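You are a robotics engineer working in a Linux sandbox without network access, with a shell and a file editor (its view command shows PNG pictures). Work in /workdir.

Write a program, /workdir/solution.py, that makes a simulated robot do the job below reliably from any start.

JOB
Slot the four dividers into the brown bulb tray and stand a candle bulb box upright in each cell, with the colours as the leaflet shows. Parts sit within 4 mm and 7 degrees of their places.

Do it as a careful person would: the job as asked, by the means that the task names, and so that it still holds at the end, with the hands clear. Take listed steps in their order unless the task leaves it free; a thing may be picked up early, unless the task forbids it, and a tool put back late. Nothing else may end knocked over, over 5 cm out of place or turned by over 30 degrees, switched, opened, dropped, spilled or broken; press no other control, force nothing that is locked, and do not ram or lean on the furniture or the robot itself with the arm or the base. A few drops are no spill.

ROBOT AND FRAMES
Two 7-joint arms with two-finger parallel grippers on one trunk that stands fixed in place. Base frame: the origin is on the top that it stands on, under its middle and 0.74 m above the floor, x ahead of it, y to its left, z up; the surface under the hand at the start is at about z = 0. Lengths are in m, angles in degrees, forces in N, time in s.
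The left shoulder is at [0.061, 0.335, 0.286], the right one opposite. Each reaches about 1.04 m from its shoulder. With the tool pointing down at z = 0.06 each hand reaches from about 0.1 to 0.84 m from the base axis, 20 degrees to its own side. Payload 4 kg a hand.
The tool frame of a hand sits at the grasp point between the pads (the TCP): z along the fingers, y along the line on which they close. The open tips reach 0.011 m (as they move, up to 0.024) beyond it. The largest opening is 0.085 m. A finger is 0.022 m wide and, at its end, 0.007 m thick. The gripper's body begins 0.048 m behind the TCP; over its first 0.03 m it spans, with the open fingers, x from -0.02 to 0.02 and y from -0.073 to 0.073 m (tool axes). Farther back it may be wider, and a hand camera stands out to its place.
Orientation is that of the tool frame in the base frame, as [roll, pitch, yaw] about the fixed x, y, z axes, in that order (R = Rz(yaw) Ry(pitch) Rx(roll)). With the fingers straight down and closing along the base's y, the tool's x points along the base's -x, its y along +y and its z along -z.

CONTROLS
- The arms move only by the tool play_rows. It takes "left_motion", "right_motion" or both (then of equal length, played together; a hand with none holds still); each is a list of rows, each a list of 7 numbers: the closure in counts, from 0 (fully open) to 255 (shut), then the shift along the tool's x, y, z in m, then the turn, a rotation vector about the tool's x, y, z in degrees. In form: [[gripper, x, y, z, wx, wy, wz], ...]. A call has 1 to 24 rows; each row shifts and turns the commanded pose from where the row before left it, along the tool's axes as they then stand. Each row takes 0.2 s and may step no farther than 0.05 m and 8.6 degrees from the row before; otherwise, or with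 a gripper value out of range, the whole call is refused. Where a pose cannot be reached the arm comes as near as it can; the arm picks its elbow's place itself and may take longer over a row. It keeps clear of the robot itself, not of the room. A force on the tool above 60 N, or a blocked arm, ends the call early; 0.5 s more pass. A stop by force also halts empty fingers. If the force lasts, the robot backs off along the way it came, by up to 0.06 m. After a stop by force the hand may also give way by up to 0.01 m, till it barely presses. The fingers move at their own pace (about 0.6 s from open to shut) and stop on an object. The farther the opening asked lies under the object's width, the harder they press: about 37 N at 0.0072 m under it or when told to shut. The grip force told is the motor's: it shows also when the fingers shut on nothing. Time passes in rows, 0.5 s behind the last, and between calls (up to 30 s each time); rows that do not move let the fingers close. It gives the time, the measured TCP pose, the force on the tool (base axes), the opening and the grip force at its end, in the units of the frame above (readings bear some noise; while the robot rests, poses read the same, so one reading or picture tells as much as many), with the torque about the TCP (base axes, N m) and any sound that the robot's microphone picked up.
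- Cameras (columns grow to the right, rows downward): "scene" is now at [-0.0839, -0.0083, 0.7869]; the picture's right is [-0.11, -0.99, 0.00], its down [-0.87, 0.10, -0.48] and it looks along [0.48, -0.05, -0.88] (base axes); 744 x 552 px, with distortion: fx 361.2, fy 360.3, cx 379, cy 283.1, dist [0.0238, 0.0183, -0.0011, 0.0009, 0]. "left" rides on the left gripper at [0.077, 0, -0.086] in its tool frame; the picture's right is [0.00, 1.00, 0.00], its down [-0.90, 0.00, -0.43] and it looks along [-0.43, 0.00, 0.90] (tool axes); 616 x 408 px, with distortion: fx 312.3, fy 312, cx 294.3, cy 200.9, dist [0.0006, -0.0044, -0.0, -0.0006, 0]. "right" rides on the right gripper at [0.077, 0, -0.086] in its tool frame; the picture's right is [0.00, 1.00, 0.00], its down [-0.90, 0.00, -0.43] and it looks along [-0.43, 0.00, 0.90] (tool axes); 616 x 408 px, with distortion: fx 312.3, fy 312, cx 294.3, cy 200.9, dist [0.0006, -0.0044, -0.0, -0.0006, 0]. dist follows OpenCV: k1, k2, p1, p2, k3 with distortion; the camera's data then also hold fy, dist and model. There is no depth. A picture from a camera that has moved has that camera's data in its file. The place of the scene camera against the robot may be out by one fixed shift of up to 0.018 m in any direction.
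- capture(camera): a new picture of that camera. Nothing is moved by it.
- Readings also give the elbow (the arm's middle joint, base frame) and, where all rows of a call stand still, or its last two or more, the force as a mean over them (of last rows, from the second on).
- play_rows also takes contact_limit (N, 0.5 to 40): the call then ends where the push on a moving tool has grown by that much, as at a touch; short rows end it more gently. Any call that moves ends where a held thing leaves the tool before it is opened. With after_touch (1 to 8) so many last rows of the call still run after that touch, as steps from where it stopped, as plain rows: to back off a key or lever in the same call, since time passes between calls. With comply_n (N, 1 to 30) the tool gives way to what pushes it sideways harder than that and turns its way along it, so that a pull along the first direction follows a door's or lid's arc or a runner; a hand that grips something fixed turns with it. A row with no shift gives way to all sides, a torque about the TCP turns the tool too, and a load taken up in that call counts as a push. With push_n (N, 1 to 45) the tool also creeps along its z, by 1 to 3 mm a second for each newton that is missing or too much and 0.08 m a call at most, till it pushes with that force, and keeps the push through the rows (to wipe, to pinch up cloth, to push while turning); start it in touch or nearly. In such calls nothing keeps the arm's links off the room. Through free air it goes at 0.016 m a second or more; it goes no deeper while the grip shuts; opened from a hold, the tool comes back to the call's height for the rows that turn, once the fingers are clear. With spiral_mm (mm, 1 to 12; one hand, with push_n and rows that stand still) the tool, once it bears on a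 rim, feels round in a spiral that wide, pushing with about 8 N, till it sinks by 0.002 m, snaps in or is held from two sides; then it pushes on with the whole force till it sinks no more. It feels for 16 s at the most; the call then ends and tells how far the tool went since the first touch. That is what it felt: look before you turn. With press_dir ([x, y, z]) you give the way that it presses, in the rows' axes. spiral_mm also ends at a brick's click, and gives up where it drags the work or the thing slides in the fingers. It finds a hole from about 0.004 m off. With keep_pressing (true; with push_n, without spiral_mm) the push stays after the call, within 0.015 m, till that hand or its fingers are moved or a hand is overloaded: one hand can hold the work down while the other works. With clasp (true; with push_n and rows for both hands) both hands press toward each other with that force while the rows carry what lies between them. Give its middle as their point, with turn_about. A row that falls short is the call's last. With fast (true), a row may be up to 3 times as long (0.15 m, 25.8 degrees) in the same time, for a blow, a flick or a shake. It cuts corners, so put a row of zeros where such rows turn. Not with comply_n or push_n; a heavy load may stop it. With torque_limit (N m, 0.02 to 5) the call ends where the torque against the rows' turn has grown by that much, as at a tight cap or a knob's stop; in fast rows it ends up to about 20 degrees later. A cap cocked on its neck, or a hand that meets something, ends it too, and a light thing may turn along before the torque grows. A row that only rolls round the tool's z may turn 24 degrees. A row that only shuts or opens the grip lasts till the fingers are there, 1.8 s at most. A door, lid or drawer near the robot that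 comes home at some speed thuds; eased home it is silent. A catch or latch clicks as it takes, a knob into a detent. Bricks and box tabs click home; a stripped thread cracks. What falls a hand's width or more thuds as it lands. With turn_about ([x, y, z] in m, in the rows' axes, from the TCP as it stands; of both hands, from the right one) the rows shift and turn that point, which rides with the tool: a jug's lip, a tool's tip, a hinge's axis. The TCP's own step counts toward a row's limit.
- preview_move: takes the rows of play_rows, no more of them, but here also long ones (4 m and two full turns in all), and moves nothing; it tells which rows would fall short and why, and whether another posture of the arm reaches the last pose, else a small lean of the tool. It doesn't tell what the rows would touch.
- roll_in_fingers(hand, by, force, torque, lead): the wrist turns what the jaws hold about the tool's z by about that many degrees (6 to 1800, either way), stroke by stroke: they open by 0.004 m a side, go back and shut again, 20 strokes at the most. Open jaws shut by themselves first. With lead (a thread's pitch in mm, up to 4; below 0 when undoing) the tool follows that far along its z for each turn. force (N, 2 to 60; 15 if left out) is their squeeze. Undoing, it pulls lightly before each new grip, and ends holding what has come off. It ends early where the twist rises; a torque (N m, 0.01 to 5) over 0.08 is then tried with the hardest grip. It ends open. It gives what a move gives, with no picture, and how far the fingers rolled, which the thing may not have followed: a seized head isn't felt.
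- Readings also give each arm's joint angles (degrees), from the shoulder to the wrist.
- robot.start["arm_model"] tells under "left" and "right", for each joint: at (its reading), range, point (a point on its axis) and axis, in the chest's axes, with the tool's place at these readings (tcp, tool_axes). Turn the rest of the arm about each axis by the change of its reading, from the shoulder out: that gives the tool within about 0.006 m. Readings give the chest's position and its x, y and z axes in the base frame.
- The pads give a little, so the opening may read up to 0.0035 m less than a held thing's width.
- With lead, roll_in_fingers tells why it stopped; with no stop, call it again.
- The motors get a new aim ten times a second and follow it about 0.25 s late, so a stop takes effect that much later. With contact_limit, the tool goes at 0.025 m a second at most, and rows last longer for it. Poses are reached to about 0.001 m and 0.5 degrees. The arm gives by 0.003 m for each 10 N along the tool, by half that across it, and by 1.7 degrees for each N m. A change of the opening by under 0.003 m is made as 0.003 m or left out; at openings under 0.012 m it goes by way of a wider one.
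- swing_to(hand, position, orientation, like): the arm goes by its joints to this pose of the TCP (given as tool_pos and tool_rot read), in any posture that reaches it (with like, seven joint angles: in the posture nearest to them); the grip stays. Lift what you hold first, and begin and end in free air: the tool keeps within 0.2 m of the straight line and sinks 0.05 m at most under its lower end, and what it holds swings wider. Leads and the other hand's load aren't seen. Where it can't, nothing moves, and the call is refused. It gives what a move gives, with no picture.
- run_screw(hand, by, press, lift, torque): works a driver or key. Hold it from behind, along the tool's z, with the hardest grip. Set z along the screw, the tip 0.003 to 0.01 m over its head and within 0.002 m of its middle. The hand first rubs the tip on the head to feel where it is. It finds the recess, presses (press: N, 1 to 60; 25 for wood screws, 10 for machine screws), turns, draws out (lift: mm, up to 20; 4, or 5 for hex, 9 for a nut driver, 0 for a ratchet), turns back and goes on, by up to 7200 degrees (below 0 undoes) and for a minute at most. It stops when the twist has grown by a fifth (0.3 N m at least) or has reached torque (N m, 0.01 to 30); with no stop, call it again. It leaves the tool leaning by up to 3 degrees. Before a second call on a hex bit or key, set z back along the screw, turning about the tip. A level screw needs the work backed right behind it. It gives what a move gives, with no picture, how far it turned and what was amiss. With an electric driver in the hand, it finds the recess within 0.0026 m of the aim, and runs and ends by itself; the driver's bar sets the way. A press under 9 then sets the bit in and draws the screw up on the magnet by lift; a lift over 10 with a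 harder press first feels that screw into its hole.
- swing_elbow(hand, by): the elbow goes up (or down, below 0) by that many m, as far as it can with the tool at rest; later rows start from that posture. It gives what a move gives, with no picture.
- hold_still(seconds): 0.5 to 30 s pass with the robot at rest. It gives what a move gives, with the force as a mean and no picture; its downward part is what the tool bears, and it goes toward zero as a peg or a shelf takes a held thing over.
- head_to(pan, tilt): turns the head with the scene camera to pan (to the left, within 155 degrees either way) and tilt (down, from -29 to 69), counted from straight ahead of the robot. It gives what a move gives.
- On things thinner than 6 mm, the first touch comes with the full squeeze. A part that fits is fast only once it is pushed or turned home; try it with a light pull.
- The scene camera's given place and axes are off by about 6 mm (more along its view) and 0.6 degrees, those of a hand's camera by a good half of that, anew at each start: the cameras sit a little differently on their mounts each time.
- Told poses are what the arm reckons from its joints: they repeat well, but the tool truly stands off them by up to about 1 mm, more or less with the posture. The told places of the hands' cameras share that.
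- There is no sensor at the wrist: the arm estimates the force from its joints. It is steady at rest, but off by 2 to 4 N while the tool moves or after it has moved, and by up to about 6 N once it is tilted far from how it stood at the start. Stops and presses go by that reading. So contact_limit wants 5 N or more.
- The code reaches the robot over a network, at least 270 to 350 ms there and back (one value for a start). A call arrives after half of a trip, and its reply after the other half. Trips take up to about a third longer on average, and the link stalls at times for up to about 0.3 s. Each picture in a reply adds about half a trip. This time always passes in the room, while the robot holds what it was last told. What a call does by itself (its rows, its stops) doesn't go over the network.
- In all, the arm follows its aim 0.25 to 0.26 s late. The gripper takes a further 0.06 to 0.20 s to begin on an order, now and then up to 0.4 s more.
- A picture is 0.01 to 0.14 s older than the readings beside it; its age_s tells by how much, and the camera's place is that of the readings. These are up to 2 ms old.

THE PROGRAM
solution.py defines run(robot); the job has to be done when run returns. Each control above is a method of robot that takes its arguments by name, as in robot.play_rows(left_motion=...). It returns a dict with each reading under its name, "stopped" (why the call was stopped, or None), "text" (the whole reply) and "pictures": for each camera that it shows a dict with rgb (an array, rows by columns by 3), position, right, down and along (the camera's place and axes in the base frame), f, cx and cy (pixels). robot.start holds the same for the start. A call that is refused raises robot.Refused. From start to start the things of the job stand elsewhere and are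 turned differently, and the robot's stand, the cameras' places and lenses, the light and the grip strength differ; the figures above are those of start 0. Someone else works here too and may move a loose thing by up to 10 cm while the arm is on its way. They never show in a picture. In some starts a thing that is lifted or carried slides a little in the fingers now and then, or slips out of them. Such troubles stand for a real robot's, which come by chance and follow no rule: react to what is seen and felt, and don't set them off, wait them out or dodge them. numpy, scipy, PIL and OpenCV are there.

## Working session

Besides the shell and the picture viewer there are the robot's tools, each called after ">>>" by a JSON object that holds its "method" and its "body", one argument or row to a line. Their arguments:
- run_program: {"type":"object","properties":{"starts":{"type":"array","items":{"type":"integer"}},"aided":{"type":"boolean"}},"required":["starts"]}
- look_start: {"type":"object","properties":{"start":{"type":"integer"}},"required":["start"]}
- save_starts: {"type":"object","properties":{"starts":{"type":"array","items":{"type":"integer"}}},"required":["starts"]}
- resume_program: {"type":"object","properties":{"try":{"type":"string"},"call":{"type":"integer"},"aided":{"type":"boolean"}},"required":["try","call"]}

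Start 0 reads:
clock: 0.0
left_tool_pos: [0.3591, 0.1124, 0.3579]
left_tool_rot: [-180.0, 0.0, 180.0]
left_ft_force: [0.0, 0.0, 0.0]
left_moment: [0.0, 0.0, 0.0]
left_grip_width: 0.0851
left_grasp_force: 0.0
left_joint angles: [15.7, 9.2, -24.1, 87.9, 3.8, 83.7, 140.0]
left_elbow: [0.124, 0.3179, 0.7021]
right_tool_pos: [0.4641, -0.2837, 0.3061]
right_tool_rot: [180.0, 0.0, 179.9]
right_ft_force: [0.0, 0.0, 0.0]
right_moment: [0.0, 0.0, 0.0]
right_grip_width: 0.0851
right_grasp_force: 0.1
right_joint angles: [-41.3, 36.3, -83.2, 88.8, 36.1, 86.9, 137.5]
right_elbow: [0.236, -0.5002, 0.629]
chest position: [-0.0001, 0.0, 0.2858]
chest axes: [[1.0, -0.0002, 0.0], [0.0002, 1.0, 0.0], [0.0, 0.0, 1.0]]
head pan, tilt: [-6.3, 61.4]
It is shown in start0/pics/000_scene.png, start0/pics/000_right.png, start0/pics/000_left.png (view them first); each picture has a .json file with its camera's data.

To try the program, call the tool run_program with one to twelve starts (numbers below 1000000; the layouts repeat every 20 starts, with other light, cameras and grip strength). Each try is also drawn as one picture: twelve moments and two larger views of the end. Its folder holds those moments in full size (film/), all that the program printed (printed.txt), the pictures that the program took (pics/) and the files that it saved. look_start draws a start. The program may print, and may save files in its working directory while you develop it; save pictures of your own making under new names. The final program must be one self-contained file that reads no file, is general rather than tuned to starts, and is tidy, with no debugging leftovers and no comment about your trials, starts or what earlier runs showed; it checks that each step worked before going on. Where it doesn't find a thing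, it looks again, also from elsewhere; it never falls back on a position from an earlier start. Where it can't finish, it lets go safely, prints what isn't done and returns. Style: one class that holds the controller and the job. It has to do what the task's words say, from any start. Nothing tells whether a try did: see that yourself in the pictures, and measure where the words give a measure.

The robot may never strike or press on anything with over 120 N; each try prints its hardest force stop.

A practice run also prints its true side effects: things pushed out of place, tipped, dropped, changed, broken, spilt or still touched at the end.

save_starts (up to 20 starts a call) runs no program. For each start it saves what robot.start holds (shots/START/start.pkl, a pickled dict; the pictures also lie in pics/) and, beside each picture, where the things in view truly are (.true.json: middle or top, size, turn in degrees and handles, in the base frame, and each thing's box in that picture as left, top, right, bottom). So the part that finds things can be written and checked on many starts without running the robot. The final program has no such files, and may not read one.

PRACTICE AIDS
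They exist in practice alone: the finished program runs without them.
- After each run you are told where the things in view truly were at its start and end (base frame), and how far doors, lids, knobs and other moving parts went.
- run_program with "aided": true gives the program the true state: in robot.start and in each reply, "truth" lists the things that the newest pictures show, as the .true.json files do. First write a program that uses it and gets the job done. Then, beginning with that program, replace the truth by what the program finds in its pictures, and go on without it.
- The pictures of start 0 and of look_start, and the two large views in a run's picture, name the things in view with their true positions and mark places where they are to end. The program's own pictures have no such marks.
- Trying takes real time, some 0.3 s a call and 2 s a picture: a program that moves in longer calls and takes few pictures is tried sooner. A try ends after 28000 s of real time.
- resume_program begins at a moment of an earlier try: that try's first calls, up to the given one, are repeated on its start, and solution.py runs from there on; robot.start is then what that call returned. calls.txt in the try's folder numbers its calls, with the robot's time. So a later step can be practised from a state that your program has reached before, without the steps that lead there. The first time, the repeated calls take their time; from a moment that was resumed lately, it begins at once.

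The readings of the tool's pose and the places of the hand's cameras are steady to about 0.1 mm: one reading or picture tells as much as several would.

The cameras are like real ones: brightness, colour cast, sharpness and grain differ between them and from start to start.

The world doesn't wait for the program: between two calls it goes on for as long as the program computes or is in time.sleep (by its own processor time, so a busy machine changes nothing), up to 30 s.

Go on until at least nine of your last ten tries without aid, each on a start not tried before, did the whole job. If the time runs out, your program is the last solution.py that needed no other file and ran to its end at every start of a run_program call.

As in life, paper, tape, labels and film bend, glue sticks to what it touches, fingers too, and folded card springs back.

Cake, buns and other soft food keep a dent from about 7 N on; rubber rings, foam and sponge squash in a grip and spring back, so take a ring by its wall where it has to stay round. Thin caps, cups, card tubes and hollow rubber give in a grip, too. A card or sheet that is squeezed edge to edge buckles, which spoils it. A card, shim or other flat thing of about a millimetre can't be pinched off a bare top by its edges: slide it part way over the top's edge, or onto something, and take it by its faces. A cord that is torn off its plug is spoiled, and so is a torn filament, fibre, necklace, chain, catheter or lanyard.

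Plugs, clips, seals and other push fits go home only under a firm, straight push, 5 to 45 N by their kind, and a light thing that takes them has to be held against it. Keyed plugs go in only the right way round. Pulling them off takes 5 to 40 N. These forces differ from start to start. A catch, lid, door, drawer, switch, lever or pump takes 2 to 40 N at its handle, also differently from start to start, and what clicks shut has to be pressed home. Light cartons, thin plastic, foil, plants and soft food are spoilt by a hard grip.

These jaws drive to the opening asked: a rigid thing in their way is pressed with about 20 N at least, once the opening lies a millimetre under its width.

```bash
cd /workdir; ls -laR . | head -50; for f in start0/pics/*.json; do echo $f; cat $f; echo; done; nproc; free -g; python3 -c "import cv2, scipy, numpy; print(cv2.__version__, scipy.__version__, numpy.__version__)"; pip list 2>/dev/null
```

```text
.:
total 16
drwxr-xr-x  4 agent agent 4096 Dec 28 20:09 .
drwxr-xr-x 22 root  root  4096 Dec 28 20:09 ..
drwxr-xr-x  2 agent agent 4096 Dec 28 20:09 pics
drwxr-xr-x  3 agent agent 4096 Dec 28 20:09 start0

./pics:
total 8
drwxr-xr-x 2 agent agent 4096 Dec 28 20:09 .
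drwxr-xr-x 4 agent agent 4096 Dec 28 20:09 ..

./start0:
total 12
drwxr-xr-x 3 agent agent 4096 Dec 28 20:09 .
drwxr-xr-x 4 agent agent 4096 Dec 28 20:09 ..
drwxr-xr-x 2 agent agent 4096 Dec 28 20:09 pics

./start0/pics:
total 1184
drwxr-xr-x 2 agent agent   4096 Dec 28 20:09 .
drwxr-xr-x 3 agent agent   4096 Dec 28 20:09 ..
-rw-r--r-- 1 agent agent    272 Jan  1  1970 000_left.json
-rw-r--r-- 1 agent agent 330786 Jan  1  1970 000_left.png
-rw-r--r-- 1 agent agent    273 Jan  1  1970 000_right.json
-rw-r--r-- 1 agent agent 323159 Jan  1  1970 000_right.png
-rw-r--r-- 1 agent agent    277 Jan  1  1970 000_scene.json
-rw-r--r-- 1 agent agent 536255 Jan  1  1970 000_scene.png
start0/pics/000_left.json
{"position": [0.2824, 0.1133, 0.4437], "right": [-0.0023, 1.0, 0.0011], "down": [0.9032, 0.0016, 0.4293], "along": [0.4293, 0.0021, -0.9032], "f": 312.3, "cx": 294.3, "cy": 200.9, "fy": 312.0, "dist": [0.0006, -0.0044, -0.0, -0.0006, 0], "model": "radial", "age_s": 0.104}
start0/pics/000_right.json
{"position": [0.3869, -0.2836, 0.3922], "right": [0.0005, 1.0, 0.0012], "down": [0.9031, -0.0009, 0.4295], "along": [0.4295, 0.0009, -0.9031], "f": 312.3, "cx": 294.3, "cy": 200.9, "fy": 312.0, "dist": [0.0006, -0.0044, -0.0, -0.0006, 0], "model": "radial", "age_s": 0.091}
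start0/pics/000_scene.json
{"position": [-0.0839, -0.0083, 0.7869], "right": [-0.1095, -0.994, 0.0], "down": [-0.8725, 0.0962, -0.479], "along": [0.4761, -0.0525, -0.8778], "f": 361.2, "cx": 379.0, "cy": 283.1, "fy": 360.3, "dist": [0.0238, 0.0183, -0.0011, 0.0009, 0], "model": "radial", "age_s": 0.078}
2
               total        used        free      shared  buff/cache   available
Mem:               3           0           3           0           0           3
Swap:              0           0           0
4.12.0 1.16.1 2.3.5
```

View /workdir/start0/pics/000_scene.png

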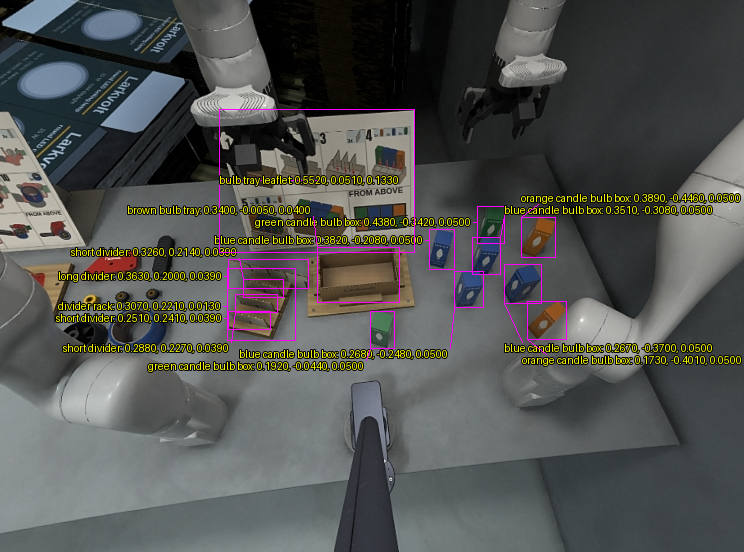

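View /workdir/start0/pics/000_right.png

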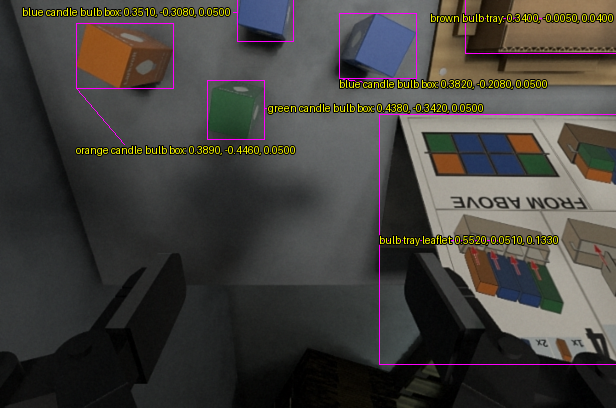

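View /workdir/start0/pics/000_left.png

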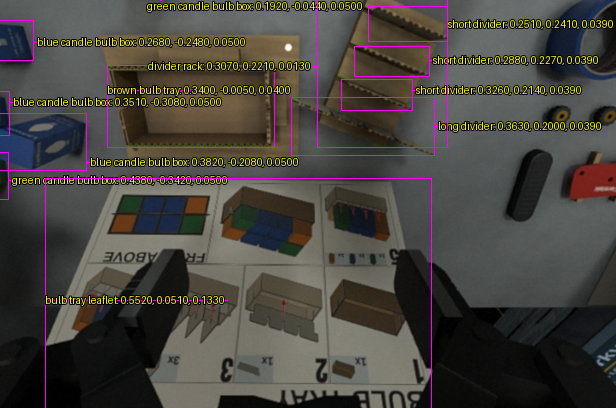

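>>> {"method": "save_starts", "body": {
  "starts": [0,1,2,3,4,5,6,7,8,9,10,11,12,13,14,15,16,17,18,19]
}}

```text
shots/0: start.pkl, pics/000_scene.true.json, pics/000_right.true.json, pics/000_left.true.json
shots/1: start.pkl, pics/000_scene.true.json, pics/000_right.true.json, pics/000_left.true.json
shots/2: start.pkl, pics/000_scene.true.json, pics/000_right.true.json, pics/000_left.true.json
shots/3: start.pkl, pics/000_scene.true.json, pics/000_right.true.json, pics/000_left.true.json
shots/4: start.pkl, pics/000_scene.true.json, pics/000_right.true.json, pics/000_left.true.json
shots/5: start.pkl, pics/000_scene.true.json, pics/000_right.true.json, pics/000_left.true.json
shots/6: start.pkl, pics/000_scene.true.json, pics/000_right.true.json, pics/000_left.true.json
shots/7: start.pkl, pics/000_scene.true.json, pics/000_right.true.json, pics/000_left.true.json
shots/8: start.pkl, pics/000_scene.true.json, pics/000_right.true.json, pics/000_left.true.json
shots/9: start.pkl, pics/000_scene.true.json, pics/000_right.true.json, pics/000_left.true.json
shots/10: start.pkl, pics/000_scene.true.json, pics/000_right.true.json, pics/000_left.true.json
shots/11: start.pkl, pics/000_scene.true.json, pics/000_right.true.json, pics/000_left.true.json
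shots/12: start.pkl, pics/000_scene.true.json, pics/000_right.true.json, pics/000_left.true.json
shots/13: start.pkl, pics/000_scene.true.json, pics/000_right.true.json, pics/000_left.true.json
shots/14: start.pkl, pics/000_scene.true.json, pics/000_right.true.json, pics/000_left.true.json
shots/15: start.pkl, pics/000_scene.true.json, pics/000_right.true.json, pics/000_left.true.json
shots/16: start.pkl, pics/000_scene.true.json, pics/000_right.true.json, pics/000_left.true.json
shots/17: start.pkl, pics/000_scene.true.json, pics/000_right.true.json, pics/000_left.true.json
shots/18: start.pkl, pics/000_scene.true.json, pics/000_right.true.json, pics/000_left.true.json
shots/19: start.pkl, pics/000_scene.true.json, pics/000_right.true.json, pics/000_left.true.json
```

```bash
cd /workdir; ls -la shots/0 shots/0/pics; cat shots/0/pics/000_scene.true.json; echo; python3 -c "
import pickle, numpy as np
s=pickle.load(open('shots/0/start.pkl','rb'))
for k,v in s.items():
    if k=='pictures':
        for c,p in v.items():
            print(c,{a:(b if a!='rgb' else b.shape) for a,b in p.items()})
    else: print(k,':',v)
"
```

```text
shots/0:
total 2696
drwxr-xr-x  3 agent agent    4096 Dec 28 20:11 .
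drwxr-xr-x 22 agent agent    4096 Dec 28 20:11 ..
drwxr-xr-x  2 agent agent    4096 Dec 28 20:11 pics
-rw-r--r--  1 agent agent 2745057 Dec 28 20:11 start.pkl

shots/0/pics:
total 1180
drwxr-xr-x 2 agent agent   4096 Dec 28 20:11 .
drwxr-xr-x 3 agent agent   4096 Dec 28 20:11 ..
-rw-r--r-- 1 agent agent    272 Jan  1  1970 000_left.json
-rw-r--r-- 1 agent agent 316088 Jan  1  1970 000_left.png
-rw-r--r-- 1 agent agent   2549 Jan  1  1970 000_left.true.json
-rw-r--r-- 1 agent agent    273 Jan  1  1970 000_right.json
-rw-r--r-- 1 agent agent 325178 Jan  1  1970 000_right.png
-rw-r--r-- 1 agent agent   2387 Jan  1  1970 000_right.true.json
-rw-r--r-- 1 agent agent    277 Jan  1  1970 000_scene.json
-rw-r--r-- 1 agent agent 527276 Jan  1  1970 000_scene.png
-rw-r--r-- 1 agent agent   2656 Jan  1  1970 000_scene.true.json
{"time_s": 0.0, "things": [{"name": "long divider", "centre": [0.363, 0.2, 0.039], "size": [0.191, 0.003, 0.058], "yaw": -110.0, "tilt": 0, "foot_top_z": [0.01, 0.068], "box": [228, 259, 308, 288]}, {"name": "short divider", "centre": [0.251, 0.241, 0.039], "size": [0.082, 0.003, 0.058], "yaw": -110.0, "tilt": 0, "foot_top_z": [0.01, 0.068], "box": [228, 311, 270, 329]}, {"name": "short divider", "centre": [0.288, 0.227, 0.039], "size": [0.082, 0.003, 0.058], "yaw": -110.0, "tilt": 0, "foot_top_z": [0.01, 0.068], "box": [235, 294, 277, 312]}, {"name": "short divider", "centre": [0.326, 0.214, 0.039], "size": [0.082, 0.003, 0.058], "yaw": -110.0, "tilt": 0, "foot_top_z": [0.01, 0.068], "box": [243, 279, 283, 297]}, {"name": "green candle bulb box", "centre": [0.438, -0.342, 0.05], "size": [0.038, 0.038, 0.1], "yaw": 166.0, "tilt": 0, "foot_top_z": [0.0, 0.1], "box": [477, 206, 504, 243]}, {"name": "blue candle bulb box", "centre": [0.267, -0.37, 0.05], "size":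 [0.038, 0.038, 0.1], "yaw": 9.0, "tilt": 0, "foot_top_z": [0.0, 0.1], "box": [504, 264, 541, 303]}, {"name": "blue candle bulb box", "centre": [0.351, -0.308, 0.05], "size": [0.038, 0.038, 0.1], "yaw": 167.0, "tilt": 0, "foot_top_z": [0.0, 0.1], "box": [472, 237, 500, 274]}, {"name": "orange candle bulb box", "centre": [0.173, -0.401, 0.05], "size": [0.038, 0.038, 0.1], "yaw": -64.0, "tilt": 0, "foot_top_z": [0.0, 0.1], "box": [527, 301, 566, 339]}, {"name": "orange candle bulb box", "centre": [0.389, -0.446, 0.05], "size": [0.038, 0.038, 0.1], "yaw": 60.0, "tilt": 0, "foot_top_z": [0.0, 0.1], "box": [521, 217, 555, 257]}, {"name": "blue candle bulb box", "centre": [0.382, -0.208, 0.05], "size": [0.038, 0.038, 0.1], "yaw": 157.0, "tilt": 0, "foot_top_z": [0.0, 0.1], "box": [429, 229, 454, 269]}, {"name": "blue candle bulb box", "centre": [0.268, -0.248, 0.05], "size": [0.038, 0.038, 0.1], "yaw": 179.0, "tilt": 0, "foot_top_z": [0.0, 0.1], "box": [454, 271, 483, 307]}, {"name": "green candle bulb box", "centre": [0.192, -0.044, 0.05], "size": [0.038, 0.038, 0.1], "yaw": 156.0, "tilt": 0, "foot_top_z": [0.0, 0.1], "box": [370, 311, 394, 348]}, {"name": "bulb tray leaflet", "centre": [0.552, 0.051, 0.133], "size": [0.42, 0.193, 0.265], "yaw": -91.0, "tilt": 0, "foot_top_z": [0.0, 0.265], "box": [219, 109, 414, 252]}, {"name": "brown bulb tray", "centre": [0.34, -0.005, 0.04], "size": [0.179, 0.092, 0.062], "yaw": -90.0, "tilt": 0, "foot_top_z": [0.009, 0.071], "box": [317, 247, 399, 302]}, {"name": "divider rack", "centre": [0.307, 0.221, 0.013], "size": [0.1, 0.16, 0.026], "yaw": -110.0, "tilt": 0, "foot_top_z": [0.0, 0.026], "box": [227, 268, 295, 340]}]}
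stopped : None
text : clock: 0.0
left_tool_pos: [0.3591, 0.1124, 0.3579]
left_tool_rot: [-180.0, 0.0, 180.0]
left_ft_force: [0.0, 0.0, 0.0]
left_moment: [0.0, 0.0, 0.0]
left_grip_width: 0.0851
left_grasp_force: 0.0
left_joint angles: [15.7, 9.2, -24.1, 87.9, 3.8, 83.7, 140.0]
left_elbow: [0.124, 0.3179, 0.7021]
right_tool_pos: [0.4641, -0.2837, 0.3061]
right_tool_rot: [180.0, 0.0, 179.9]
right_ft_force: [0.0, 0.0, 0.0]
right_moment: [0.0, 0.0, 0.0]
right_grip_width: 0.0851
right_grasp_force: 0.1
right_joint angles: [-41.3, 36.3, -83.2, 88.8, 36.1, 86.9, 137.5]
right_elbow: [0.236, -0.5002, 0.629]
chest position: [-0.0001, 0.0, 0.2858]
chest axes: [[1.0, -0.0002, 0.0], [0.0002, 1.0, 0.0], [0.0, 0.0, 1.0]]
head pan, tilt: [-6.3, 61.4]
clock : 0.0
left_tool_pos : [0.3591, 0.1124, 0.3579]
left_tool_rot : [-180.0, 0.0, 180.0]
left_ft_force : [0.0, 0.0, 0.0]
left_moment : [0.0, 0.0, 0.0]
left_grip_width : 0.0851
left_grasp_force : 0.0
left_joint angles : [15.7, 9.2, -24.1, 87.9, 3.8, 83.7, 140.0]
left_elbow : [0.124, 0.3179, 0.7021]
right_tool_pos : [0.4641, -0.2837, 0.3061]
right_tool_rot : [180.0, 0.0, 179.9]
right_ft_force : [0.0, 0.0, 0.0]
right_moment : [0.0, 0.0, 0.0]
right_grip_width : 0.0851
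right_grasp_force : 0.1
right_joint angles : [-41.3, 36.3, -83.2, 88.8, 36.1, 86.9, 137.5]
right_elbow : [0.236, -0.5002, 0.629]
chest position : [-0.0001, 0.0, 0.2858]
chest axes : [[1.0, -0.0002, 0.0], [0.0002, 1.0, 0.0], [0.0, 0.0, 1.0]]
head pan, tilt : [-6.3, 61.4]
scene {'position': array([-0.0839, -0.0083,  0.7869]), 'right': array([-0.1095, -0.994 ,  0.    ]), 'down': array([-0.8725,  0.0962, -0.479 ]), 'along': array([ 0.4761, -0.0525, -0.8778]), 'f': 361.2, 'cx': 379.0, 'cy': 283.1, 'fy': 360.3, 'dist': array([ 0.0238,  0.0183, -0.0011,  0.0009,  0.    ]), 'model': 'radial', 'age_s': 0.078, 'rgb': (552, 744, 3)}
right {'position': array([ 0.3869, -0.2836,  0.3922]), 'right': array([5.0e-04, 1.0e+00, 1.2e-03]), 'down': array([ 9.031e-01, -9.000e-04,  4.295e-01]), 'along': array([ 4.295e-01,  9.000e-04, -9.031e-01]), 'f': 312.3, 'cx': 294.3, 'cy': 200.9, 'fy': 312.0, 'dist': array([ 0.0006, -0.0044, -0.    , -0.0006,  0.    ]), 'model': 'radial', 'age_s': 0.091, 'rgb': (408, 616, 3)}
left {'position': array([0.2824, 0.1133, 0.4437]), 'right': array([-0.0023,  1.    ,  0.0011]), 'down': array([0.9032, 0.0016, 0.4293]), 'along': array([ 0.4293,  0.0021, -0.9032]), 'f': 312.3, 'cx': 294.3, 'cy': 200.9, 'fy': 312.0, 'dist': array([ 0.0006, -0.0044, -0.    , -0.0006,  0.    ]), 'model': 'radial', 'age_s': 0.104, 'rgb': (408, 616, 3)}
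arm_model : {'left': {'at': [15.66, 9.19, -24.12, 87.93, 3.77, 83.69, 140.04], 'range': [[-175.0, 175.0], [-126.0, 126.0], [-175.0, 175.0], [2.0, 145.0], [-175.0, 175.0], [-117.0, 117.0], [-175.0, 175.0]], 'point': [[0.06, 0.33, -0.1283], [0.0615, 0.3352, 0.0], [0.0955, 0.3322, 0.2077], [0.1239, 0.3183, 0.4158], [0.2787, 0.1804, 0.3933], [0.3593, 0.1127, 0.3816], [0.3592, 0.1126, 0.2141]], 'axis': [[0.0, 0.0, -1.0], [0.27, 0.9629, 0.0], [0.1538, -0.0431, 0.9872], [0.6349, 0.7699, -0.0653], [0.7622, -0.6379, -0.1102], [0.6418, 0.7669, 0.0], [-0.0002, 0.0002, -1.0]], 'slides': [False, False, False, False, False, False, False], 'tcp': [0.3591, 0.1126, 0.0721], 'tool_axes': [[-1.0, -0.0006, 0.0002], [-0.0006, 1.0, 0.0002], [-0.0002, 0.0002, -1.0]]}, 'right': {'at': [-41.35, 36.33, -83.17, 88.78, 36.07, 86.95, 137.46], 'range': [[-175.0, 175.0], [-126.0, 126.0], [-175.0, 175.0], [2.0, 145.0], [-175.0, 175.0], [-117.0, 117.0], [-175.0, 175.0]], 'point': [[0.06, -0.33, -0.1283], [0.0564, -0.334, 0.0], [0.1458, -0.4212, 0.1695], [0.236, -0.4995, 0.3428], [0.3864, -0.3552, 0.3354], [0.4643, -0.2837, 0.3298], [0.4642, -0.2836, 0.1623]], 'axis': [[0.0, 0.0, 1.0], [0.6606, 0.7507, 0.0], [-0.4447, 0.3913, -0.8057], [-0.522, 0.6177, 0.5882], [-0.7372, -0.6736, 0.0532], [-0.6746, 0.7382, 0.0003], [0.0002, -0.0002, 1.0]], 'slides': [False, False, False, False, False, False, False], 'tcp': [0.4641, -0.2835, 0.0203], 'tool_axes': [[-1.0, 0.0022, 0.0002], [0.0022, 1.0, 0.0002], [-0.0002, 0.0002, -1.0]]}}
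```

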